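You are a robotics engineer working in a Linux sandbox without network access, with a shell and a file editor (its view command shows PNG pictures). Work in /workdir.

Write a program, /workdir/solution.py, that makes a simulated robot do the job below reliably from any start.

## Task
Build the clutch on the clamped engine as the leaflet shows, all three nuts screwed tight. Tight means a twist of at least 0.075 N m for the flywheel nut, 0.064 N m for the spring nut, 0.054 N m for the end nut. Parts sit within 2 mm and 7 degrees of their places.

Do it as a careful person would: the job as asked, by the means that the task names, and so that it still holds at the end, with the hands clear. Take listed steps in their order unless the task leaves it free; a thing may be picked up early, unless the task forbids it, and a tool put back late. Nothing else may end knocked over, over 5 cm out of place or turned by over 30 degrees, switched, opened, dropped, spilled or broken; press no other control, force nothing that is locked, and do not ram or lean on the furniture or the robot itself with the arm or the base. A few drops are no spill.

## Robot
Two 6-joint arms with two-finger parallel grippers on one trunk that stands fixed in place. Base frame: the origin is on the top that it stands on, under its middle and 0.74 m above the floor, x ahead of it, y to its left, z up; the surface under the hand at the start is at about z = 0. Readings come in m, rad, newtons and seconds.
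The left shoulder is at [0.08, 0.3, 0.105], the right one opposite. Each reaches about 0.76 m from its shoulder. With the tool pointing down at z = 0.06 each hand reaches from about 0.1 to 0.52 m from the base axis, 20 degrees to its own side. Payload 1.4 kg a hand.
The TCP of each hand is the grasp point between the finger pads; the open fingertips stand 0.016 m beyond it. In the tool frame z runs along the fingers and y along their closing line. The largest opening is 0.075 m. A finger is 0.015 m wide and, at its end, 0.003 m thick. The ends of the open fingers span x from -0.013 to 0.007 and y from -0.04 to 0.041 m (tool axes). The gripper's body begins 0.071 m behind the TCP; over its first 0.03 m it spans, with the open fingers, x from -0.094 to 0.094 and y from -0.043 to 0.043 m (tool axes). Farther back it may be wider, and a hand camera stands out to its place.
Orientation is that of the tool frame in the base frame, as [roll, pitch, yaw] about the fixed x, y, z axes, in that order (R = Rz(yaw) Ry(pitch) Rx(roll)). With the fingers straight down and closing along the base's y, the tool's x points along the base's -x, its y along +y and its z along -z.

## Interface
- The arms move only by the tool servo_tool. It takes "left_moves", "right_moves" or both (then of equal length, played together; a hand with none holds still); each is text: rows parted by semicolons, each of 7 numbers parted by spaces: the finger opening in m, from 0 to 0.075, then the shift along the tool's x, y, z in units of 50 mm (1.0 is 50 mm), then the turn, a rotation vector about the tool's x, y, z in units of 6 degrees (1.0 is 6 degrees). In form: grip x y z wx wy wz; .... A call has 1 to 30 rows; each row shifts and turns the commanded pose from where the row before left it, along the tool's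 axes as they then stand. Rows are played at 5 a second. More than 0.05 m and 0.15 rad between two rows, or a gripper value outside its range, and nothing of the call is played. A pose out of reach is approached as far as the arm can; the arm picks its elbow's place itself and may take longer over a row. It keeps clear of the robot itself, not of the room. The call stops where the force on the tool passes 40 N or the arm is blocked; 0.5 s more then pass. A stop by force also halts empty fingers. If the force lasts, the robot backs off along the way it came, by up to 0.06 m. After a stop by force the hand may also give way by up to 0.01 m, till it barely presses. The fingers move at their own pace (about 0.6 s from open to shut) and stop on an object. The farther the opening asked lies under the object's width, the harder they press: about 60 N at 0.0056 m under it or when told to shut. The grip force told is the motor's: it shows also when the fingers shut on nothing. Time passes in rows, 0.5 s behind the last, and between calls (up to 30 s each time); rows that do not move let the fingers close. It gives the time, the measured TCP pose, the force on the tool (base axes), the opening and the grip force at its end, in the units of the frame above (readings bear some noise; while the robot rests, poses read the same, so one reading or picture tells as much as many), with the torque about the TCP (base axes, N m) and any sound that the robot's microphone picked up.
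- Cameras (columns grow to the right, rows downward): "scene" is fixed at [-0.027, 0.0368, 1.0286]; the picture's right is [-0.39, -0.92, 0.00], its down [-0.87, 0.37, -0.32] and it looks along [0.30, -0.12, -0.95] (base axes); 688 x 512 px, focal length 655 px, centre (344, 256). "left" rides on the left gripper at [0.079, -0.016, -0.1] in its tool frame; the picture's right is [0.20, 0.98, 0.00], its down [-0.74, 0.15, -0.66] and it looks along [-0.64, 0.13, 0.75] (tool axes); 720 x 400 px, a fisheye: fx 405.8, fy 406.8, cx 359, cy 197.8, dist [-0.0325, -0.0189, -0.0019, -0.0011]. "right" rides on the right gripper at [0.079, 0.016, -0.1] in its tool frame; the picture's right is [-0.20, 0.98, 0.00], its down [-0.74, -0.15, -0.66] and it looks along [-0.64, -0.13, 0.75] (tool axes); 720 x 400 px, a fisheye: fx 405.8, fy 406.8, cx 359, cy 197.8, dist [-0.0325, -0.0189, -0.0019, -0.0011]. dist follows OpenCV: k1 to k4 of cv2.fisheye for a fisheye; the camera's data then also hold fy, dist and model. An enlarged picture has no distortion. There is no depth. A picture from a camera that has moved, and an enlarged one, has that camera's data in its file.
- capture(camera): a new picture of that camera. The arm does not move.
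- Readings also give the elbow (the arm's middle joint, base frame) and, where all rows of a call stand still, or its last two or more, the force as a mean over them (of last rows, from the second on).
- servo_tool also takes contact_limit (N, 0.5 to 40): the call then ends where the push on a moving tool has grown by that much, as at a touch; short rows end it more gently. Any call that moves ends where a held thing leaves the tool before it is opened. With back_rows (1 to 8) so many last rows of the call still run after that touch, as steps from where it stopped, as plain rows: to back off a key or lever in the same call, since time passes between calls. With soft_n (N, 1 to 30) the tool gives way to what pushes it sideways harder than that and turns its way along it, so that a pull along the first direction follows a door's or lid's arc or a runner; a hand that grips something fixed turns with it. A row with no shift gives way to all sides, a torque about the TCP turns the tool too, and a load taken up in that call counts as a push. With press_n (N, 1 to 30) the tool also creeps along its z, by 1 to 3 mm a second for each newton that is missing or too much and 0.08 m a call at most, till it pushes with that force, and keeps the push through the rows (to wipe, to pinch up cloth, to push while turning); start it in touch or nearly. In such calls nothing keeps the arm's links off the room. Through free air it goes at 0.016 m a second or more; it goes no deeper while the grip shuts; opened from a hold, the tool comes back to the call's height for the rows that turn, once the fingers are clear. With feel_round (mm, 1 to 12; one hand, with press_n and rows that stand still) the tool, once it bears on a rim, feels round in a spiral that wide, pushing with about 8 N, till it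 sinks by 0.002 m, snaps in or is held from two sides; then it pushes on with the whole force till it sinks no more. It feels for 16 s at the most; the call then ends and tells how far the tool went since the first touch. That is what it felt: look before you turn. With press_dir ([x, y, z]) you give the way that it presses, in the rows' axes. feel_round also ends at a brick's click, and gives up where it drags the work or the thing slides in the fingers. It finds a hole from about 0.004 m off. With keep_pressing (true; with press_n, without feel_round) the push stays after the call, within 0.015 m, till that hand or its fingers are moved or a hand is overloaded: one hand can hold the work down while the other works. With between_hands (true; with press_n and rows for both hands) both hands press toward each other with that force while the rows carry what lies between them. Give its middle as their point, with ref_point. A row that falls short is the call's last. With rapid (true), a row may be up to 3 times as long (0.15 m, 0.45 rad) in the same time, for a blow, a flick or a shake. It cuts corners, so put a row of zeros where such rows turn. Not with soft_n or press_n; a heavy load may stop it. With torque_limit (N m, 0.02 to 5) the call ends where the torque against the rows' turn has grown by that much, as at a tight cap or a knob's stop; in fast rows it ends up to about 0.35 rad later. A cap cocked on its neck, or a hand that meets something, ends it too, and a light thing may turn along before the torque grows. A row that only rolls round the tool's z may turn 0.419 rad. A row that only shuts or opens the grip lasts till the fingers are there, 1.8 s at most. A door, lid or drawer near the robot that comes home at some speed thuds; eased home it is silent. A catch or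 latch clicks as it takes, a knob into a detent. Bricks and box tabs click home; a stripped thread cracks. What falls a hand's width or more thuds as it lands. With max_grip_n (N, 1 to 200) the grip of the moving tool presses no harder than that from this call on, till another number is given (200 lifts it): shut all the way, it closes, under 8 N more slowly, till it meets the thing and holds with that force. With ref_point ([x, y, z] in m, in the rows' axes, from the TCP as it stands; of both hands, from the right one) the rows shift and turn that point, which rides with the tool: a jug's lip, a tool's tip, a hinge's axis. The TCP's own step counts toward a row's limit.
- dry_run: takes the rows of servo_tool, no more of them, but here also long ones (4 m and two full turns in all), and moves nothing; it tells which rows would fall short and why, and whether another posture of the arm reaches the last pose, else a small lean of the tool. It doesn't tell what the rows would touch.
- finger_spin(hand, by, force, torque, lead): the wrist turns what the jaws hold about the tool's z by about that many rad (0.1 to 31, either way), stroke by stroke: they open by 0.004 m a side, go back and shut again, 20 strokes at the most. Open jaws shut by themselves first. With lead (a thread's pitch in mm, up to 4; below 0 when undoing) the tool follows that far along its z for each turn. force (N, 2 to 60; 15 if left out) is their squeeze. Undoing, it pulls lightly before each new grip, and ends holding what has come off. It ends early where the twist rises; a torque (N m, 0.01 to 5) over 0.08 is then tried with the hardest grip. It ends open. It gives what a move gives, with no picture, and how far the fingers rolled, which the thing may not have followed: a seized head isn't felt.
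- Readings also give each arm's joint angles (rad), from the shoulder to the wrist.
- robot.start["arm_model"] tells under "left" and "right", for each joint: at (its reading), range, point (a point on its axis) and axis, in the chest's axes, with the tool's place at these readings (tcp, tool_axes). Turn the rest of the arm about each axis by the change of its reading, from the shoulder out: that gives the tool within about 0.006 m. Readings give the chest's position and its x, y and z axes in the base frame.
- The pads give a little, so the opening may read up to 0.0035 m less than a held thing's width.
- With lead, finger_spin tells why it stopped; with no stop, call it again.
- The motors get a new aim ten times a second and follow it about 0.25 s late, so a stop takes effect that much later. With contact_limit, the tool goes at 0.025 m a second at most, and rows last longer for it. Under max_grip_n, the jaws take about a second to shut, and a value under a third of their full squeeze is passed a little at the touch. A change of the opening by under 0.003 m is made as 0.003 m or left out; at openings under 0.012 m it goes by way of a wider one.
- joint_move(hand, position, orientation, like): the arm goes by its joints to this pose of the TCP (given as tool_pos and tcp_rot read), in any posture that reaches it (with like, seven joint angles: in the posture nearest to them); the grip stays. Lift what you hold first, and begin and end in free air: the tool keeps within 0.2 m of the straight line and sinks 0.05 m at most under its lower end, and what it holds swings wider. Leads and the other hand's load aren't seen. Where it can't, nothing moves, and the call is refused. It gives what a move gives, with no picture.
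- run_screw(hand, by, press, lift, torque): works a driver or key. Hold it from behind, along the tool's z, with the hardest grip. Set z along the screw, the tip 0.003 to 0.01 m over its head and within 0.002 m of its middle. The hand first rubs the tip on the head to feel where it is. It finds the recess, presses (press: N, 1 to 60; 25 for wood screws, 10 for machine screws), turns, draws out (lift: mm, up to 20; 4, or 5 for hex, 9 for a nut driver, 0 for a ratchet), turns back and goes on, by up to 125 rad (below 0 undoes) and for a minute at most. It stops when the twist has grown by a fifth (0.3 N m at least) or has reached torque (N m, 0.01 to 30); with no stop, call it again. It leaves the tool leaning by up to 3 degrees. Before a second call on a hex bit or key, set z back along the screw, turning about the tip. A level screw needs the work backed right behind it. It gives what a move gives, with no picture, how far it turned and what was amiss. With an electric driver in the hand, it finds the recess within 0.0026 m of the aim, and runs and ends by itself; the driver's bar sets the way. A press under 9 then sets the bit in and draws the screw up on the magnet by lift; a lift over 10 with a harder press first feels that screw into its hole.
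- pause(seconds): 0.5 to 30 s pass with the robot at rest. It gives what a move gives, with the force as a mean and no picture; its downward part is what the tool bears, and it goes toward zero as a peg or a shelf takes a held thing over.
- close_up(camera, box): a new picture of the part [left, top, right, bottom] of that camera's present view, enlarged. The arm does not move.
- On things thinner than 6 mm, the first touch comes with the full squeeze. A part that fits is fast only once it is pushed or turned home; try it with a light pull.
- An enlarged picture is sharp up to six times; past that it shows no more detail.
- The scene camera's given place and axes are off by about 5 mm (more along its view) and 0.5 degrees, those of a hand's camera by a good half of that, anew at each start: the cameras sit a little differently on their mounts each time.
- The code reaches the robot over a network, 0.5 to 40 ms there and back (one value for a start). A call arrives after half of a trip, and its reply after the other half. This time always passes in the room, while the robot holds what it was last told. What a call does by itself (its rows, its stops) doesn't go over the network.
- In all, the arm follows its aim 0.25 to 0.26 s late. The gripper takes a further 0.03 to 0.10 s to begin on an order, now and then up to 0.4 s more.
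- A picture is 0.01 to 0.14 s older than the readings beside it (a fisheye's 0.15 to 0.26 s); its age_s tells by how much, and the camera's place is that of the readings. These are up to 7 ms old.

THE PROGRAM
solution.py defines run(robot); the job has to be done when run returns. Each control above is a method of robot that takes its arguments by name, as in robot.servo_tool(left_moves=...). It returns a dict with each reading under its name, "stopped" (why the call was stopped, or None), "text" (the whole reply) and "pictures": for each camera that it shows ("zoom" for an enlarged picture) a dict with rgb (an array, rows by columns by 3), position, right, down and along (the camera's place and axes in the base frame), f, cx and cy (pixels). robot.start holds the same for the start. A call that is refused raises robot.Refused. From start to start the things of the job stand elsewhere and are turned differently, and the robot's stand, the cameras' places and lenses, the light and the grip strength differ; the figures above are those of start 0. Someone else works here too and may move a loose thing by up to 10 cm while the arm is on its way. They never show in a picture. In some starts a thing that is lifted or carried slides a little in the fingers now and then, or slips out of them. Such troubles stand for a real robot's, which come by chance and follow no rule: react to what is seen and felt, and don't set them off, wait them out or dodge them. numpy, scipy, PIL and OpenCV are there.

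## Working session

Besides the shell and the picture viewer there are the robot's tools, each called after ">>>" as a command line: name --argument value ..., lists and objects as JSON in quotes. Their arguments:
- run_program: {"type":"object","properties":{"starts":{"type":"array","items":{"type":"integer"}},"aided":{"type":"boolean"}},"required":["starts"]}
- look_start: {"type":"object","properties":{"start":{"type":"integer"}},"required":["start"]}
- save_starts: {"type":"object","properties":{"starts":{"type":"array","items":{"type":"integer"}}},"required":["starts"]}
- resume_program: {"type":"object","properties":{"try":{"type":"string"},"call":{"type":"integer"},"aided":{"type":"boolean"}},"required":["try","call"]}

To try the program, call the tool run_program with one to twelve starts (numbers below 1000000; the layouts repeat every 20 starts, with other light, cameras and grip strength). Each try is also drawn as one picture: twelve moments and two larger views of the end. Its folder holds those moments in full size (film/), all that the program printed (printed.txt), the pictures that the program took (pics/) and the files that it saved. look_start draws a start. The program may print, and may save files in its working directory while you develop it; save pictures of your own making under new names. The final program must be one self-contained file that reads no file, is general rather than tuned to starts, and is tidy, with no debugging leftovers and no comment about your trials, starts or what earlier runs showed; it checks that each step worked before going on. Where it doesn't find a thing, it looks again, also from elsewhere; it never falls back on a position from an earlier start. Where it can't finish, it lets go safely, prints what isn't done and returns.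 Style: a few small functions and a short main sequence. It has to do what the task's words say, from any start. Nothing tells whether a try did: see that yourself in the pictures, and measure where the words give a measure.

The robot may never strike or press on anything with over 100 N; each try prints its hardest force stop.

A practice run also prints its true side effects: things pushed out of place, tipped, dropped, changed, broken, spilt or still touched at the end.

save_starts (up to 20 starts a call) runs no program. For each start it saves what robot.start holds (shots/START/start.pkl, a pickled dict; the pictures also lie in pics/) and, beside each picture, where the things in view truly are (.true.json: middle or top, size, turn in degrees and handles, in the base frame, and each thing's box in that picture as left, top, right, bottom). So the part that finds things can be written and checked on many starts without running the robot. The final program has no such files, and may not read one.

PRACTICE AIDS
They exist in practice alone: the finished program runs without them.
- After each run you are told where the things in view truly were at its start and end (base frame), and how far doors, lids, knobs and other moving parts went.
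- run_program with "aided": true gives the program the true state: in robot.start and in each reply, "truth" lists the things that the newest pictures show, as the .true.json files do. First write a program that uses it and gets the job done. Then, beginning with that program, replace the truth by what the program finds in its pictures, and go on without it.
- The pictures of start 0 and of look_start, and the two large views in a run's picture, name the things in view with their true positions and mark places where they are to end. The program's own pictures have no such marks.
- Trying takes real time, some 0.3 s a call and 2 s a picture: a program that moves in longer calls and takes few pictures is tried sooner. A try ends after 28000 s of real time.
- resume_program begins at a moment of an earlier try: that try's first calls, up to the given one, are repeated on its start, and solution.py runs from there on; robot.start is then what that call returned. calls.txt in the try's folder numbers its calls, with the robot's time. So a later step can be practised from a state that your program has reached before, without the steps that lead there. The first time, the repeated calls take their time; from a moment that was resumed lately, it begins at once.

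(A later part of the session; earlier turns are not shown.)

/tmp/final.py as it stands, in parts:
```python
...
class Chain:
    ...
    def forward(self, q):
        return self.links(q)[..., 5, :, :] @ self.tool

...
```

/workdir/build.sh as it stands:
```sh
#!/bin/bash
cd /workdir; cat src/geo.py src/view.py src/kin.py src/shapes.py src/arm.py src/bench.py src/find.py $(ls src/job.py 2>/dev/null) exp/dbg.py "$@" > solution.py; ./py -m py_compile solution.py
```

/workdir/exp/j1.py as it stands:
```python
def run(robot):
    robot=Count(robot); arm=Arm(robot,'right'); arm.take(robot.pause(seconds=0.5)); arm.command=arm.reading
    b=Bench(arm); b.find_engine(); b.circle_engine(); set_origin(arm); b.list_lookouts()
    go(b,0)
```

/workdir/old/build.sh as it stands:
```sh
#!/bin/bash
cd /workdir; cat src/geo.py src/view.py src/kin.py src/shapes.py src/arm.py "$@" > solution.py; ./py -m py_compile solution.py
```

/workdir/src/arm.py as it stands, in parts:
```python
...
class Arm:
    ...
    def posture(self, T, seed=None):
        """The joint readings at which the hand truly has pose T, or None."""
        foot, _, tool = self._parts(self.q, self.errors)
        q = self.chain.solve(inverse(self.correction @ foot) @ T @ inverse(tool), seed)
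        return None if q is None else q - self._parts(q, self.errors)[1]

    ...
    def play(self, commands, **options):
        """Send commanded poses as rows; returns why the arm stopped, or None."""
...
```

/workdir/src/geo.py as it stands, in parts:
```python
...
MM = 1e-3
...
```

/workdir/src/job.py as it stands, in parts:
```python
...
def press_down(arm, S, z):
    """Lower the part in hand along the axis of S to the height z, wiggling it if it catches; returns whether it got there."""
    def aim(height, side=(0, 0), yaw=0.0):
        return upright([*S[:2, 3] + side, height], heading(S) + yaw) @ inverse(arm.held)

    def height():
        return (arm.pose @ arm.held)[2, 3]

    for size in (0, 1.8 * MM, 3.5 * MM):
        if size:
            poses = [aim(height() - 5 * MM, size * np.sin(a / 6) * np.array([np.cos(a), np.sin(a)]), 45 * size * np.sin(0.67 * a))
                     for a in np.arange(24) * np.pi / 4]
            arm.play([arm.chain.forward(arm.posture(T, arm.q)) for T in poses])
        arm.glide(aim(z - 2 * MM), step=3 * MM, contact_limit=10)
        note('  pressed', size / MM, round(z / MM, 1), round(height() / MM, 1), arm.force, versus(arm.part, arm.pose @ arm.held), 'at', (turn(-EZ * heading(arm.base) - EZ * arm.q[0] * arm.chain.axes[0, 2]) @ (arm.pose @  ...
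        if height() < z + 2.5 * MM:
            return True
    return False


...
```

```bash
cd /workdir; cat src/bench.py src/find.py
```

```text
# ---------------------------------------------------------------- the bench: its frame has the engine's shaft for z axis

ROOM = np.eye(4)
ENGINE_BODY = [column(ROOM, 15, 0, 56), column(ROOM, 12, 0, 84), block(ROOM, [-16, -30, 0], [1, 30, 58]),
               column(CYLINDER, 15.5, 0, 41), column(CYLINDER, 24, 41, 72), block(ROOM, [8, -7, 55], [29, 7, 74]),
               block(ROOM, [18, -17, 62], [25, 17, 70])]
ENGINE = ENGINE_BODY + [column(ROOM, 3, 0, TIP), block(ROOM, [-40, -58, 0], [62, 58, 6])]
ENGINE_EXTENT = np.array([[0, 0, TIP], [62, 60, 0], [-40, -60, 0], [62, -60, 0], [-40, 60, 0]]) * MM
TILES = [(x, 0, x + 250, 250) for x in (0, 235, 470)]


def slab(height):
    return block(ROOM, [-2000, -2000, -500], [2000, 2000, height])


def lattice(xs, ys, z=0.0):
    return np.stack([*np.meshgrid(xs, ys, indexing='ij'), np.full((len(xs), len(ys)), z)], -1)


CELL = 2 * MM
GROUND = lattice(np.arange(-0.3, 0.32, CELL), np.arange(-0.42, 0.42, CELL))
TRAY, LEAFLET, ENGINE_PLATE = np.array([[78, 55], [60, 213], [51, 58]]) * MM
MAT_COLOUR = np.array([-0.17, -0.13])


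def within(T, half, points):
    """Whether the points lie over the rectangle with these half sizes about pose T."""
    return np.all(np.abs(apply(inverse(T), points)[..., :2]) < half, -1)


def footprint(ground, half):
    """The pose and score of the rectangle with these half sizes that best marks off a thing from the mat."""
    steps = np.arange(-125, 126) * CELL
    best = 0.0, ROOM
    for yaw in np.arange(-45, 46, 1.5) * DEG:
        beyond = (np.abs(lattice(steps, steps) @ turn(EZ * yaw))[..., :2] - half).max(-1)
        kernel = np.float32(-np.sign(beyond) * (np.abs(beyond) < 10 * MM))
        score = cv2.filter2D(ground, -1, kernel / np.abs(kernel).sum(), borderType=cv2.BORDER_CONSTANT)
        if score.max() > best[0]:
            best = score.max(), upright(GROUND.reshape(-1, 3)[score.argmax()], yaw)
    return best[::-1]


class Bench:
    """What is known of the bench: its bounds, the trays, and where the parts lie or sit."""

    def __init__(self, arm):
        self.arm = arm
        self.leaflet, self.sides, self.bare, self.cast = None, None, None, np.zeros(3)
        self.trays, self.loose, self.built, self.misses = [], {}, {}, {part: [] for part in PARTS}
        self.views, self.lookouts, self.unseen = [], [], None
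        self.last_grip, self.failed_grips = ROOM, []

    def fixtures(self):
        """The engine, the leaflet, the wall, the things left of the mat, the robot's trunk and its other arm."""
        base = self.arm.base
        wall, left = self.sides or (apply(base, [0.3, -0.41, 0])[1], 0.5)
        foot, half = (pose(EX * 0.13), 900) if self.leaflet is None else (self.leaflet @ pose(-EX * LEAFLET[0]), 220)
        return ENGINE + [block(foot @ pose(R=turn(EY * 0.45)), [-3, -half, -100], [500, half, 500]),
                         block(pose(EY * wall), [-900, -500, -100], [900, 0, 900]),
                         block(pose(EY * left), [-900, 0, -100], [900, 500, 60]), column(base, 61, 0, 105),
                         column(base, 41, 0, 900), block(base, [-50, 245, 0], [500, 400, 450])]

    def obstacles(self, but=None):
        """Everything except one part. Tops that parts rest on count a little low, since fingertips may touch them."""
        things = [*self.fixtures(), slab(-2), *(block(T, [-78, -55, 0], [78, 55, 7]) for T in self.trays)]
        own = self.loose.get(but, ROOM)[:3, 3]
        things += [column(pose(peg), 6, -17, 7) for peg in self.pegs() if np.linalg.norm(peg - own) > 10 * MM]
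        return things + [thing for part, T in {**self.loose, **self.built}.items() if part is not but for thing in part.obstacles(T)]

    def covers(self, but=None):
        """What may hide a part from the camera."""
        places = {**self.loose, **self.built, self.arm.part: self.arm.pose @ self.arm.held}
        return [(engine_shape(), ROOM), *((part.outline, T) for part, T in places.items() if part not in (but, None))]

    def pegs(self):
        places = lattice([-0.05, 0, 0.05], [-0.0265, 0.0265], 0.017).reshape(-1, 3)
        return np.reshape([apply(T, places) for T in self.trays], (-1, 3))

    def support(self, points):
        """The height of the mat, the tray or the engine's plate under the points."""
        tops = [9 * MM * within(T, TRAY, points) for T in self.trays]
        return np.max([8 * MM * within(pose(EX * 11 * MM), ENGINE_PLATE, points), *tops], 0)

    def in_work_area(self, points):
        base = self.arm.base
        x, y, _ = np.moveaxis(apply(inverse(base), points), -1, 0)
        free = clearance([*self.fixtures(), block(base, [0, -400, 0], [105, -200, 100])], points[..., None, :] + 10 * MM * EZ, 0)
        return (x > 0.03) & (np.abs(np.hypot(x - 0.06, y + 0.3) - 0.38) < 0.31) & (free > 0)

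    def in_sight(self, eye, points, margin=0.0):
        """Which points an eye sees past the fixtures."""
        rays = points[:, None] + unit(eye - points)[:, None] * np.arange(0.008, 0.14, 0.008)[:, None]
        return clearance(self.fixtures(), rays, 0) > margin

    def chart(self):
        """Find the trays, the leaflet and the sides of the mat from where the pictures show bare mat."""
        seen = [(view.shows(view.project(GROUND)), view.read(view.colours, GROUND)[..., :2]) for view in self.views]
        hues = np.concatenate([hue[shown] for shown, hue in seen])
        mat = np.median(hues[(hues.max(1) < -0.04) & (hues.min(1) > -0.35)], 0)
        bare = np.any([shown & (np.linalg.norm(hue - mat, axis=-1) < 0.08) for shown, hue in seen], 0)
        ground = np.float32(np.any([shown for shown, _ in seen], 0) - 2.0 * bare)
        ground[within(pose(EX * 11 * MM), ENGINE_PLATE + 4 * MM, GROUND)] = 0
        self.bare, self.cast, self.trays = bare, np.r_[mat - MAT_COLOUR, 0], []
        across = GROUND[0, bare[np.abs(GROUND[:, 0, 0] - 0.025) < 0.075].mean(0) > 0.15, 1]
        self.sides = across.min() + 5 * MM, across.max()
        leaflet, score = footprint(ground * (GROUND[..., 0] > 0.1), LEAFLET)
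        self.leaflet = leaflet if score > 0.25 else None
        for _ in range(2):
            tray, score = footprint(ground, TRAY)
            if score > 0.4:
                ground[within(tray, TRAY + 4 * MM, GROUND)] = 0
                self.trays.append(self.measure_tray(tray))
        note('chart', self.cast, self.sides, untwist(leaflet) / U6, *(untwist(T) / U6 for T in self.trays))  #dbg

    def measure_tray(self, guess):
        shape, doubt = tray_shape(), np.r_[5 * MM, 5 * MM, 2 * MM, 0.01, 0.01, 0.03]
        views = sorted(self.views, key=lambda view: -visible_edges(view, shape, guess)[2] * view.scale(guess[:3, 3]))
        fits = [fit_pose(view, shape, guess, doubt, 14 * MM) for view in views[:3]]
        x, y, yaw = np.median([[*T[:2, 3], heading(T)] for T, quality in fits if quality > 0.6] or [[*guess[:2, 3], heading(guess)]], 0)
        return upright([x, y, 0], yaw)

    def see_hand(self, slack=1.0):
        """The hand's pose as a picture of the engine tells it (None if it doesn't), and that picture."""
        arm, covers = self.arm, [(part.shape, T) for part, T in self.built.items()]
        covers += [(arm.part.outline, arm.pose @ arm.held)] if arm.part else []
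        shape = engine_shape(max([NOSE] + [(T[2, 3] + part.height) / MM for part, T in self.built.items()]))
        view, doubt = arm.look(ENGINE_EXTENT, 0.01), arm.doubt() * slack
        reach = 2 * np.linalg.norm(doubt[:3]) + 0.2 * np.linalg.norm(doubt[3:])
        U, quality = fit_pose(view, shape, ROOM, doubt, reach, covers, arm.pose)
        U, quality = fit_pose(view, shape, U, doubt, 0, covers, arm.pose)
        note('  engine', round(quality, 2), untwist(inverse(arm.pose) @ inverse(U) @ arm.pose) / U6)  #dbg
        view.pose, view.covers = inverse(U) @ view.pose, [(view.covers[0][0], inverse(U) @ arm.pose)]
        return (inverse(U) @ arm.pose if quality > 0.65 else None), view

    def fix(self, learn=False):
        """Correct the hand's pose by a picture of the engine; returns whether that worked."""
        arm = self.arm
        seen, _ = self.see_hand(1.5)
        if seen is not None:
            if learn:
                arm.learn(seen)
            arm.correction = seen @ inverse(arm.modelled(arm.q))
        return seen is not None

    def spot_engine(self):
        """Look for the engine's magenta cylinder; if it is there, put the bench's frame on its shaft."""
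        arm, view = self.arm, self.arm.picture()
        red, green, blue = np.moveaxis(view.tones(), -1, 0)
        magenta = cv2.morphologyEx(np.uint8(np.minimum(red, blue) > green + 0.25), cv2.MORPH_OPEN, np.ones((5, 5)))
        _, _, boxes, middles = cv2.connectedComponentsWithStats(magenta)
        for blob in np.argsort(-boxes[1:, 4])[:2] + 1:
            cylinder = view.at_height(middles[blob], 0.045) * [1, 1, 0]
            close = arm.look(cylinder + 0.05 * EZ, 0.13)
            guesses = [upright(cylinder, yaw) @ pose(-56 * MM * EX) for yaw in np.arange(0, 360, 10) * DEG]
            order = np.argsort([-score for score, _ in best_shifts(close, engine_shape(), guesses, 0.03)])
            doubt = np.r_[[0.01] * 3, [0.05] * 3]
            fits = [fit_pose(close, engine_shape(), guesses[i], doubt, 0.03, pivot=pose(0.04 * EZ)) for i in order[:4]]
            U, quality = max((fit_pose(close, engine_shape(), U, doubt, pivot=pose(0.04 * EZ)) for U, _ in fits), key=lambda f: f[1])
            note('spot engine', cylinder, [round(f[1], 2) for f in fits], quality, untwist(U) / U6); keep(close, 'engine')  #dbg
            if quality > 0.65:
                seen, read = inverse(U) @ arm.pose, arm.pose
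                arm.stand = turn_level(seen @ inverse(read), read[:3, 3]) @ arm.stand
                arm.learn(seen)
                return True
        return False

    def find_engine(self):
        arm = self.arm
        known = arm.find_mount()
        arm.glide(leaning_hand([arm.pose[0, 3] - 0.01, arm.pose[1, 3], 0.195], 0, 22 * DEG))
        for x, y, yaw in ((0.23, -0.27, 35), (0.3, -0.15, 30), (0.25, -0.3, 0), (0.27, -0.05, 60)):
            arm.travel(leaning_hand([x, y, 0.195], yaw * DEG, 15 * DEG), [slab(160)], 10 * MM)
            known = known or arm.find_mount()
            if known and self.spot_engine():
                return
        raise Trouble('the engine was not found')

    def outward(self, point):
        """The heading from the shoulder to a point."""
        out = point - apply(self.arm.base, self.arm.chain.points[0])
        return np.arctan2(out[1], out[0])

    def circle_engine(self):
        """Learn the arm's errors from views of the engine from three sides."""
        arm, out, learnt = self.arm, self.outward(np.zeros(3)), 0
        for yaw, lean, z in ((0, 0.25, 0.175), (1.2, 0.05, 0.15), (0, 0.45, 0.14), (-1.2, 0.05, 0.15)):
            H = leaning_hand(turn(EZ * (out + yaw)) @ [-0.075, 0, z], out + yaw, lean)
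            try:
                arm.travel(H, self.fixtures() + [slab(65)], 25 * MM)
            except Trouble:
                continue
            seen, view = self.see_hand()
            if seen is not None:
                arm.learn(seen)
                self.views.append(view)
                learnt += 1
        if learnt < 2:
            raise Trouble('the engine could not be measured')

    def list_lookouts(self):
        """Hand poses over the bench, each with how well it shows every patch of the work area."""
        arm, obstacles = self.arm, self.fixtures() + [slab(65)]
        patches = apply(arm.base, lattice(np.arange(0.07, 0.53, 0.025), np.arange(-0.5, 0.22, 0.025), 0.008)).reshape(-1, 3)
        patches = patches[clearance(self.fixtures(), patches[:, None] + 0.005 * EZ, 0) > 0]
        for place in apply(arm.base, lattice(np.arange(0.17, 0.47, 0.07), np.arange(-0.36, 0.15, 0.08))).reshape(-1, 3):
            for yaw in self.outward(place) + np.arange(-120, 121, 30) * DEG:
                for z, lean in ((0.195, 15), (0.165, 6), (0.135, 0), (0.165, 15)):
                    H = leaning_hand([*place[:2], z], yaw, lean * DEG)
                    q = arm.posture(H)
                    if arm.chain.slack(q) < 0.06 or arm.gaps(q, obstacles, 0.013)[0] < 0.025:
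                        continue
                    arm.lens.pose = H @ arm.mount
                    sight, pixels = arm.lens.pose[:3, 3] - patches, arm.lens.project(patches)
                    shown = arm.lens.shows(pixels, 25) & (pixels[:, 1] < np.where(abs(pixels[:, 0] - 360) > 100, 225, 140))
                    shown[shown] = self.in_sight(arm.lens.pose[:3, 3], patches[shown], 5 * MM)
                    self.lookouts.append((H, shown * np.clip(4 * unit(sight)[:, 2] - 2, 0, 1)))
                    break
        self.unseen = np.ones(len(patches))

    def look_round(self):
        """Take pictures from the lookout that shows most of what has been seen least."""
        arm, arm.correction = self.arm, np.eye(4)
        arm.grip(0.013)
        for H, shown in sorted(self.lookouts, key=lambda lookout: -lookout[1] @ self.unseen)[:12]:
            gain = shown.copy()
            shown *= 0.3
            try:
                arm.travel(H, self.obstacles() + [slab(65)], 20 * MM)
            except Trouble:
                continue
            self.unseen *= 1 - 0.9 * gain
            note('lookout', H[:3, 3], round(heading(H) / DEG), 'unseen', self.unseen.mean().round(3), (self.unseen > 0.5).sum())  #dbg
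            views = [arm.picture(box) for box in TILES]
            self.views += views
            return views
        raise Trouble('there is no way to a lookout')


# ---------------------------------------------------------------- finding the parts

# standard errors of a guessed pose: shifts and turns in axes with z along the part's and x toward its upper side
DOUBTS = {'standing': np.r_[4 * MM, 4 * MM, 0.7 * MM, 0.015, 0.015, 0.1],
          'leaning': np.r_[4 * MM, 4 * MM, 3 * MM, 0.15, 0.15, 0.15],
          'lying': np.r_[0.7 * MM, 4 * MM, 4 * MM, 0.15, 0.015, 0.15],
          'inverted': np.r_[4 * MM, 4 * MM, 3 * MM, 0.15, 0.15, 0.15],
          'threaded': np.r_[0.7 * MM, 0.7 * MM, 2 * MM, 0.02, 0.02, 0.1]}


def stance(T):
    return ['standing', 'leaning', 'lying', 'inverted'][np.searchsorted([4, 50, 130], angle_between(T[:3, 2], EZ) / DEG)]


def likeness(colours, part):
    """How well colours, freed of the camera's cast, agree with the part's."""
    off = (colours - part.colour) / np.r_[[0.06 + 0.3 * np.linalg.norm(part.colour[:2])] * 2, 0.4]
    return np.exp(-0.5 * (off ** 2).sum(-1))


def stances(part, kind):
    """Poses in which a part may rest on the origin: 'standing', 'leaning' on an edge, 'lying' or 'inverted'."""
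    if kind == 'standing':
        return [ROOM]
    (r0, z0), (r1, z1) = (part.body * 2)[:2]
    slant = np.arctan2(r0 - r1, z1 - z0) * (part.height / 2 > z0 * MM)
    tilt, step = {'leaning': (17 * DEG, 45), 'lying': (np.pi / 2 + slant, 15), 'inverted': (np.pi, 360)}[kind]
    return [part.resting(turn(EZ * yaw * DEG) @ turn(EY * tilt)) for yaw in range(0, 360, step)]


def by_score(view, part, shape, guesses, reach, covers, grain=None):
    """The guesses, each moved to where the picture suits the shape best, in the order of their scores."""
    found = sorted(zip(best_shifts(view, shape, guesses, reach, covers, grain), guesses), key=lambda f: -f[0][0])
    return [pose(view.at_height(view.project(part.middle(T)) + shift, part.middle(T)[2]) - part.middle(T)) @ T
            for (_, shift), T in found]


def match(view, part, guesses, search, covers, doubt, most=3):
    """The best fit of a part in a picture and its quality; the guesses may be `search` off and turned about its axis."""
    def fit(T):
        return fit_pose(view, part.shape, T, doubt, 0, covers, upright(EZ * part.height / 2, np.arctan2(T[2, 1], T[2, 0])))

    fits = []
    for T in by_score(view, part, part.outline, guesses, search, covers)[:most]:
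        turns = [T @ upright(0, yaw) for yaw in (np.arange(-9, 9) * part.period / 18 if part.period and doubt[5] > 0.05 else [0])]
        reach = 2 * MM if part.outline is part.shape else 5 * MM
        fits += [fit(U) for U in by_score(view, part, part.shape, turns, reach, covers, 0.4 * MM)[:2]]
    return fit(max(fits, key=lambda found: found[1])[0])


def patches(bench, part, view):
    """A picture, a quarter the size, of how much a patch of the part's colour and size stands out."""
    like = np.float32(likeness(view.colours - bench.cast, part))
    size = part.radius * view.scale(view.at_height(view.centre, 0.01)) / 4
    return cv2.GaussianBlur(like, (0, 0), 0.55 * size) - cv2.GaussianBlur(like, (0, 0), 1.5 * size)


def sightings(bench, part, views):
    """The points of support where the views agree on a patch like the part, each after a weight."""
    points = GROUND[::2, ::2] + EZ * bench.support(GROUND[::2, ::2])[..., None]
    total, count = np.zeros((2, *points.shape[:2]))
    for view in views:
        if view.ground is None:
            view.ground = (unit(view.pose[:3, 3] - points)[..., 2] > 0.45) & bench.in_work_area(points)
            view.ground[view.ground] = view.sees(points[view.ground] + 6 * MM * EZ)
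            view.ground[view.ground] = bench.in_sight(view.pose[:3, 3], points[view.ground] + 6 * MM * EZ)
        total[view.ground] += view.read(patches(bench, part, view), points[view.ground] + EZ * min(part.height / 2, part.radius))
        count += view.ground
    score = total / (count + 0.5)
    peaks = (score == cv2.dilate(score, np.ones((7, 7)))) & (score > 0.02)
    found = sorted(zip(score[peaks], points[peaks]), key=lambda peak: -peak[0])[:14]
    return [(weight, point) for weight, point in found if all(np.linalg.norm((point - peg)[:2]) > 11 * MM for peg in bench.pegs())]


def colour_of(bench, view, part, T):
    """The likeness of the colours inside a part's outline."""
    points = [[*corner, z * part.height] for r in (0.4, 0.65, 0.85) for corner in hexagon(r * part.radius) for z in (0.3, 0.8)]
    return np.percentile(likeness(view.read(view.colours, apply(T, points)) - bench.cast, part), 75)


def on_support(bench, view, part, T):
    """The pose T of a part; but if it would cut into a tray or the engine's plate, the pose on top that looks the same."""
    middle, eye = part.middle(T), view.pose[:3, 3]
    top = bench.support(middle + np.c_[hexagon(part.radius - 2 * MM), np.zeros(6)]).max()
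    rise = top + part.middle(part.resting(T[:3, :3]))[2] - middle[2]
    return pose((eye - middle) * rise / (eye - middle)[2]) @ T if rise > 5 * MM else T


def search(bench, part, views, kind):
    """The quality and pose of the best fit that the views give for a part in this kind of stance."""
    others = [(other, T) for other, T in bench.loose.items() if other is not part]
    taken = [(other.middle(T), other.radius + 4 * MM) for other, T in others]
    taken += [(a, 12 * MM) for a, b in combinations(bench.misses[part], 2) if np.linalg.norm(a - b) < 12 * MM]
    rests, covers = stances(part, kind), bench.covers(part)
    reach, rough = max(part.radius, 7 * MM), []
    for weight, point in sightings(bench, part, views) + [(0, peg) for peg in bench.pegs() if kind == 'standing']:
        if all(np.linalg.norm((point - place)[:2]) > radius for place, radius in taken):
            guesses, middle = [pose(point) @ T for T in rests], part.middle(pose(point) @ rests[0])
            near = [view for view in views if view.shows(view.project(middle), 20) and view.sees(middle[None], covers)[0]]
            for view in sorted(near, key=lambda view: -unit(view.pose[:3, 3] - middle)[2])[:3]:
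                T = by_score(view, part, part.outline, guesses[::2], reach, (), 1.2 * MM)[0]
                score, colour = best_shifts(view, part.outline, [T], 0, covers, 1.2 * MM)[0][0], colour_of(bench, view, part, T)
                rough.append((score * (0.1 + weight + colour) ** 0.3 + (weight or 0.4 * colour), view, guesses))
    best = 0.0, None
    for score, view, guesses in sorted(rough, key=lambda r: -r[0])[:14]:
        T, quality = match(view, part, guesses, reach, covers, DOUBTS[kind])
        if kind != 'leaning' and (raised := on_support(bench, view, part, T)) is not T:
            T, quality = max((T, quality - 0.1), match(view, part, [raised], 2 * MM, covers, DOUBTS[kind]), key=lambda fit: fit[1])
        quality *= min(1, visible_edges(view, part.outline, T, covers, 100)[2] / 0.6, colour_of(bench, view, part, T) / 0.3)
        note('   search', part.name, round(score, 2), round(quality, 2), part.middle(T) / MM)  #dbg
        if quality > best[0] and all(np.linalg.norm((part.middle(T) - place)[:2]) > radius for place, radius in taken):
            best = quality, T
        if best[0] > 0.8:
            break
    return best


def search_stances(bench, part, views, count, least):
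    """Search the views for a part in its `count` likeliest stances; returns whether a fit is better than `least`."""
    kinds = ['lying', 'standing', 'leaning', 'inverted'] if part is FLYWHEEL_NUT else ['standing', 'leaning', 'lying', 'inverted']
    for rank, kind in enumerate(kinds[:count]):
        quality, T = search(bench, part, views, kind)
        if quality - 0.02 * rank > least:
            least, bench.loose[part] = quality, T
            note('found', part.name, kind, round(quality, 2), part.middle(T) / MM, versus(part, T))  #dbg
        if least > 0.77:
            break
    return part in bench.loose


def locate(bench, part):
    """Survey the bench afresh, and go on looking from elsewhere until the part is found."""
    bench.views, bench.unseen[:] = [] if bench.bare is not None else bench.views, 1
    while np.mean(bench.unseen > 0.5) > 0.03 and len(bench.views) < 30:
        bench.look_round()
    bench.loose = {}
    bench.chart()
    for other in sorted(PARTS, key=lambda part: -np.linalg.norm(part.colour[:2]) - part.radius * 10):
        if other not in bench.built:
            search_stances(bench, other, bench.views, 4 if other is part else 2, 0.68)
    for least in np.linspace(0.68, 0.58, 6):
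        if part in bench.loose or search_stances(bench, part, bench.look_round() + bench.look_round(), 4, least):
            return
    bench.misses[part].clear()
    raise Trouble(f'the {part.name} was not found')


def inspect(bench, part, reach):
    """Measure a loose part again from close by; it is forgotten if the picture does not show it."""
    T, covers = bench.loose.pop(part), bench.covers(part)
    view, middle = bench.arm.look(apply(T, [[0, 0, 0], EZ * part.height]), part.radius + reach + 2 * MM), part.middle(T)
    yaws = (0, -15, 15, 180, 165, 195) if T[2, 2] < 0.5 and reach > 4 * MM else (0,)
    guesses = [upright(middle, yaw * DEG) @ pose(-middle) @ T for yaw in yaws]
    U, quality = match(view, part, guesses, reach, covers, np.maximum(DOUBTS[stance(T)], [1.5 * MM] * 3 + [0] * 3))
    note('  inspect', round(quality, 2), round(colour_of(bench, view, part, U), 2), untwist(inverse(T) @ U) / U6, versus(part, U)); keep(view, 'inspect', name=part.name, fit=U, quality=quality)  #dbg
    if quality < (0.5 if colour_of(bench, view, part, U) > 0.15 else 0.72):
        bench.misses[part].append(middle)
        raise Trouble(f'the {part.name} is not where it was')
    bench.loose[part] = U
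    return U
```

```bash
cd /workdir; cat > /tmp/e.py <<'EOF'
import sys; sys.path.insert(0,'/workdir'); from ed import *
sub('src/job.py','''    for size in (0, 1.8 * MM, 3.5 * MM):
        if size:
            poses = [aim(height() - 5 * MM, size * np.sin(a / 6) * np.array([np.cos(a), np.sin(a)]), 45 * size * np.sin(0.67 * a))
                     for a in np.arange(24) * np.pi / 4]
            arm.play([arm.chain.forward(arm.posture(T, arm.q)) for T in poses])
''','''    def tap(k, size):
        side = size * np.sin(0.05 + k / 10) * np.array([np.cos(0.6 * k), np.sin(0.6 * k)])
        return aim(height() + (-4 if k % 2 else 2) * MM, side, 55 * size * np.sin(0.41 * k))

    for size in (0, 1.2 * MM, 2.4 * MM):
        if size:
            arm.play([arm.chain.forward(arm.posture(tap(k, size), arm.q)) for k in range(30)])
''')
sub('src/job.py','wiggling it if it catches','tapping round if it catches')
EOF
./py /tmp/e.py; ./build.sh exp/j1.py; cat src/shapes.py
```

```text
# ---------------------------------------------------------------- the things of the job (sizes in millimetres)

NOSE, TIP, PIN_CIRCLE = 83.3, 144.9, 10.45
CYLINDER = pose(EZ * 37.3 * MM, turn(EY * np.pi / 2))


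def rectangle(x0, x1, y0, y1):
    return np.array([[x0, y0], [x1, y0], [x1, y1], [x0, y1]], float)


@lru_cache
def engine_shape(covered=NOSE):
    """The engine about its shaft, with the cylinder toward x; parts hide the shaft up to `covered`."""
    s = Shape(2.0)
    s.polygon(rectangle(-39.6, 61.5, -57.6, 57.6), 8, trim=6)
    s.box_solid([-40, -58, 0], [62, 58, 8])
    for side in (-1, 1):
        for x in (-29.5, 52.5):
            s.rim(3.56, 8, pose([x * MM, side * 48 * MM, 0]))
        post = rectangle(-15.8, -2.2, side * 15.1, side * 29.5)
        s.polygon(post, 58, trim=1)
        for x, y in post:
            s.line([x, y, 11], [x, y, 57])
        s.box_solid([*post.min(0), 8], [*post.max(0), 58])
    s.drum(14.5, 19, 14.5, 55.8, rims=(False, True))
    s.round_solid(14, 0, 17, 41, frame=CYLINDER)
    s.round_solid(23.8, 40.8, 23.8, 72, frame=CYLINDER)
    s.rim(23.8, 72, CYLINDER)
    s.rim(23.8, 40.8, CYLINDER)
    s.box_solid([8, -16, 59], [28, 16, 74])
    s.spacing = 1.0
    s.drum(12, 55.8, 10.4, NOSE, rims=(False, True))
    s.rim(8.35, NOSE)
    if covered < TIP - 4:
        s.drum(2.5, max(covered + 1, 94), 2.5, TIP - 1.5, rims=(False, False))
    s.rim(1.66, TIP)
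    return s


def finger_shape(opening):
    """The outlines of the wide open fingers, as their camera sees them."""
    s = Shape()
    outlines = [(0.6, (6.5, 2.7, 13), (6.6, 6.92, -11)), (1.2, (6.6, 8.18, -15), (6.9, 20.4, -45)),
                (0.6, (3, 0.28, 16), (-5, 0.47, 16)), (1.2, (-9.6, -0.15, 10), (-32.9, 1.0, -16)),
                (0.15, (5.15, 1.0, 16.15), (5.15, 2.4, 16.15))]
    for s.spacing, *ends in outlines:
        for side in (-1, 1):
            s.line(*[(x, side * (y + opening / MM / 2), z) for x, y, z in ends])
    return s


class Fingers:
    """The body of the gripper at some opening, as a cover that hides edges."""

    def __init__(self, opening):
        self.half = opening / MM / 2 + 0.4

    def hides(self, points, eye):
        along = (points[:, None] + (eye - points)[:, None] * np.linspace(0.003, 0.9, 110)[:, None] ** 1.5) / MM
        x, y, z = along[..., 0], np.abs(along[..., 1]) - self.half, along[..., 2]
        finger = (z < 17) & (y > -0.4) & (y < np.interp(z, *FINGER_THICKNESS) + 1) & (x > np.interp(z, *FINGER_BACK) - 1)
        return ((x < 8.5) & (finger | (z < -56) & (y < 25))).any(1)


def hexagon(radius):
    return radius * np.c_[np.cos(np.arange(6) * np.pi / 3), np.sin(np.arange(6) * np.pi / 3)]


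def add_hex(s, radius, z0, z1):
    corners = hexagon(radius)
    for z in (z0, z1):
        s.polygon(corners, z, trim=0.4)
    for x, y in corners:
        s.line([x, y, z0 + 0.3], [x, y, z1 - 0.3])
    s.round_solid(0.87 * radius, z0, 0.87 * radius, z1)


def ring_shape(radius, height, bore, foot_radius=None, hole=None):
    s = Shape(0.5)
    s.drum(foot_radius or radius, 0, radius, height, bore)
    s.rim(bore, height)
    s.spacing = 0.2
    for side in (-1, 1) if hole else ():
        s.rim(hole, height, pose(EX * side * PIN_CIRCLE * MM))
    return s


def collet_shape():
    s = Shape(0.4)
    s.drum(6.97, 0, 6.97, 2)
    s.drum(5.48, 2, 4.88, 8.16, 3.63, rims=(False, True))
    s.rim(3.63, 8.16)
    return s


def flywheel_shape():
    s = ring_shape(17.4, 8, 3.8)
    s.spacing = 0.2
    for side in (-1, 1):
        s.drum(1.1, 8.5, 1.1, 15.5, frame=pose(EX * side * PIN_CIRCLE * MM), rims=(False, False))
    return s


def pins_shape(plated):
    """The flywheel's two pins, bare or standing out of the plate's holes."""
    s = Shape()
    for frame in (pose(EX * side * PIN_CIRCLE * MM) for side in (-1, 1)):
        s.spacing = 0.15
        s.drum(1.1, 11.2 if plated else 8.5, 1.1, 15.3, frame=frame, rims=(False, False))
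        s.rim(0.6, 16, frame)
        s.spacing = 0.3
        if plated:
            s.rim(1.84, 10.8, frame)
    return s


def flywheel_nut_shape():
    s = Shape(0.5)
    add_hex(s, 6.93, 0, 6.5)
    s.drum(5.97, 6.5, 5.97, 17.0, rims=(False, True))
    s.rim(2.8, 17.5)
    s.rim(2.8, 0)
    s.roughness = 0.12
    return s


def spring_shape():
    s = Shape(0.5)
    s.hoop(7.67, 1.1, 1.13)
    s.hoop(7.67, 9.3, 1.13)
    s.wall(8.75, 2, 8.75, 8.45)
    s.round_solid(8.55, 1, 8.55, 9.45, 6.98)
    s.tint, s.roughness = np.array([[0.4, 0.4], [-0.4, 0], [0, -0.4]]), 0.16
    return s


def bell_shape():
    s = Shape(0.8)
    s.drum(15.92, 0, 15.92, 8.9)
    s.round_solid(15.92, 8.9, 12.5, 12)
    s.drum(12.5, 12, 12.5, 26.4)
    s.drum(12.5, 26.4, 11.15, 27.9, rims=(False, True))
    s.spacing = 0.4
    add_hex(s, 6.77, 27.9, 41.8)
    s.rim(2.7, 41.8)
    return s


def pinion_shape(teeth, radius, root, flank):
    s = Shape(0.3)
    s.polygon(hexagon(7.18), 7.1, trim=0.4)
    s.round_solid(root, 0, root, 7.1, 6.2)
    s.spacing = 0.7
    for tooth in np.arange(teeth) + 1 / 3:
        for side in (-1, 1):
            a, b = (tooth + side * np.array([flank, 0.13])) * 2 * np.pi / teeth
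            s.line([root * np.cos(a), root * np.sin(a), 7.1], [radius * np.cos(b), radius * np.sin(b), 7.1])
    return s


def tray_shape():
    s = Shape(3.0)
    for z in (0, 9):
        s.polygon(rectangle(-78, 78, -55, 55), z, trim=6)
    s.box_solid([-78, -55, 0], [78, 55, 9])
    return s


class Part:
    """A clutch part. Its frame lies in the middle of its foot, with x through a pin, a hole or a hex corner.

    `body` lists the radii and tops of drums that hold it; `colour` is as View.colours gives it. It is gripped
    on the diameter `girth`, with the fingertips `tips` over its foot. On the shaft its foot meets other
    parts' edges at the heights `meets` and ends up at `seat`. It looks the same after a turn by `period`.
    """

    def __init__(self, name, shape, body, colour, girth, tips, seat, meets=(), period=0, outline=None):
        self.name, self.shape, self.outline, self.body = name, shape, outline or shape, body
        self.colour, self.period = np.array(colour), period * DEG
        self.radius, self.height = body[0][0] * MM, body[-1][1] * MM
        self.girth, self.tips, self.seat, *self.meets = np.array([girth, tips, seat, *meets]) * MM

    def middle(self, T):
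        return apply(T, EZ * self.height / 2)

    def resting(self, R):
        """The pose with orientation R in which the part touches the plane z = 0, with its middle over the origin."""
        low = min(z * R[2, 2] - radius * np.hypot(*R[2, :2]) for radius, top in self.body for z in (0, top)) * MM
        return pose([*(-R[:2, 2] * self.height / 2), -low], R)

    def obstacles(self, T):
        return [column(T, radius, 0, top) for radius, top in self.body]

    def balls(self, T):
        """Rows of x, y, z and radius that cover the part's rims."""
        rims = [(self.body[0][0], 1.5), *((radius, top - 1.5) for radius, top in self.body)]
        points = [[(radius - 1.5) * np.cos(a), (radius - 1.5) * np.sin(a), z] for radius, z in rims for a in np.arange(12) * np.pi / 6]
        return np.c_[apply(T, np.array(points) * MM), np.full(len(points), 1.5 * MM)]


COLLET = Part('brass collet', collet_shape(), [(7, 2), (5.5, 8.2)], (0.1, -0.4, 0), 14, -1, 83.8)
FLYWHEEL = Part('blue flywheel', flywheel_shape(), [(17.5, 8), (11.6, 16)], (-0.82, 0.33, 0.1), 35, 2, 85.9, period=180)
FLYWHEEL_NUT = Part('flywheel nut', flywheel_nut_shape(), [(7, 6.5), (6, 17.5)], (0.01, -0.02, -0.25), 12, 10, 94, period=60)
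PLATE = Part('pressure plate', ring_shape(13.57, 2.6, 7.28, hole=1.84), [(13.6, 2.8)], (0, 0, 0.5), 27, -1, 94, (112, 102), 180)
SHOE = Part('yellow clutch shoe', ring_shape(13.6, 4.6, 7.28, hole=1.77), [(13.7, 4.8)], (0.14, -1.05, 0.3), 27, 0, 97, (112, 102), 180)
SPRING = Part('clutch spring', spring_shape(), [(9, 11)], (0.7, -0.08, -0.2), 18, 2, 102, (112,))
SPRING_NUT = Part('spring nut', ring_shape(9.49, 7.8, 3.32, 9.64), [(9.8, 8)], (0.23, -0.93, 0), 19.5, 1, 113)
BELL = Part('two-speed clutch bell', bell_shape(), [(16, 12), (12.6, 28), (6.8, 42)], (-0.04, -0.04, -0.45), 32, 2, 95.6, period=60)
LARGE_PINION = Part('large pinion', pinion_shape(24, 12.67, 10.6, 0.44), [(12.7, 7)], (0, 0, -0.45), 25, 1.5, 123.6, (138,), 60,
                    ring_shape(12.3, 7.1, 6.6))
SMALL_PINION = Part('small pinion', pinion_shape(18, 10.38, 8.46, 0.38), [(10.4, 7)], (0, 0, 0.45), 21, 1.5, 130.6, (138,), 60,
                    ring_shape(10, 7.1, 6.6))
END_NUT = Part('end nut', ring_shape(6.98, 9.7, 3.27, 7.22), [(7.4, 10)], (-1, 0.06, 0.1), 14.5, 2, 138.8)
PARTS = [COLLET, FLYWHEEL, FLYWHEEL_NUT, PLATE, SHOE, SPRING, SPRING_NUT, BELL, LARGE_PINION, SMALL_PINION, END_NUT]
KEYS = {PLATE: FLYWHEEL, SHOE: FLYWHEEL, LARGE_PINION: BELL, SMALL_PINION: BELL}
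TIGHT = {FLYWHEEL_NUT: 0.075, SPRING_NUT: 0.064, END_NUT: 0.054}
PITCH, THREAD = 0.8 * MM, 4.8 * MM
FRICTION = 0.29  # the twist at which the pads slip, for each newton of grip and metre of girth
```

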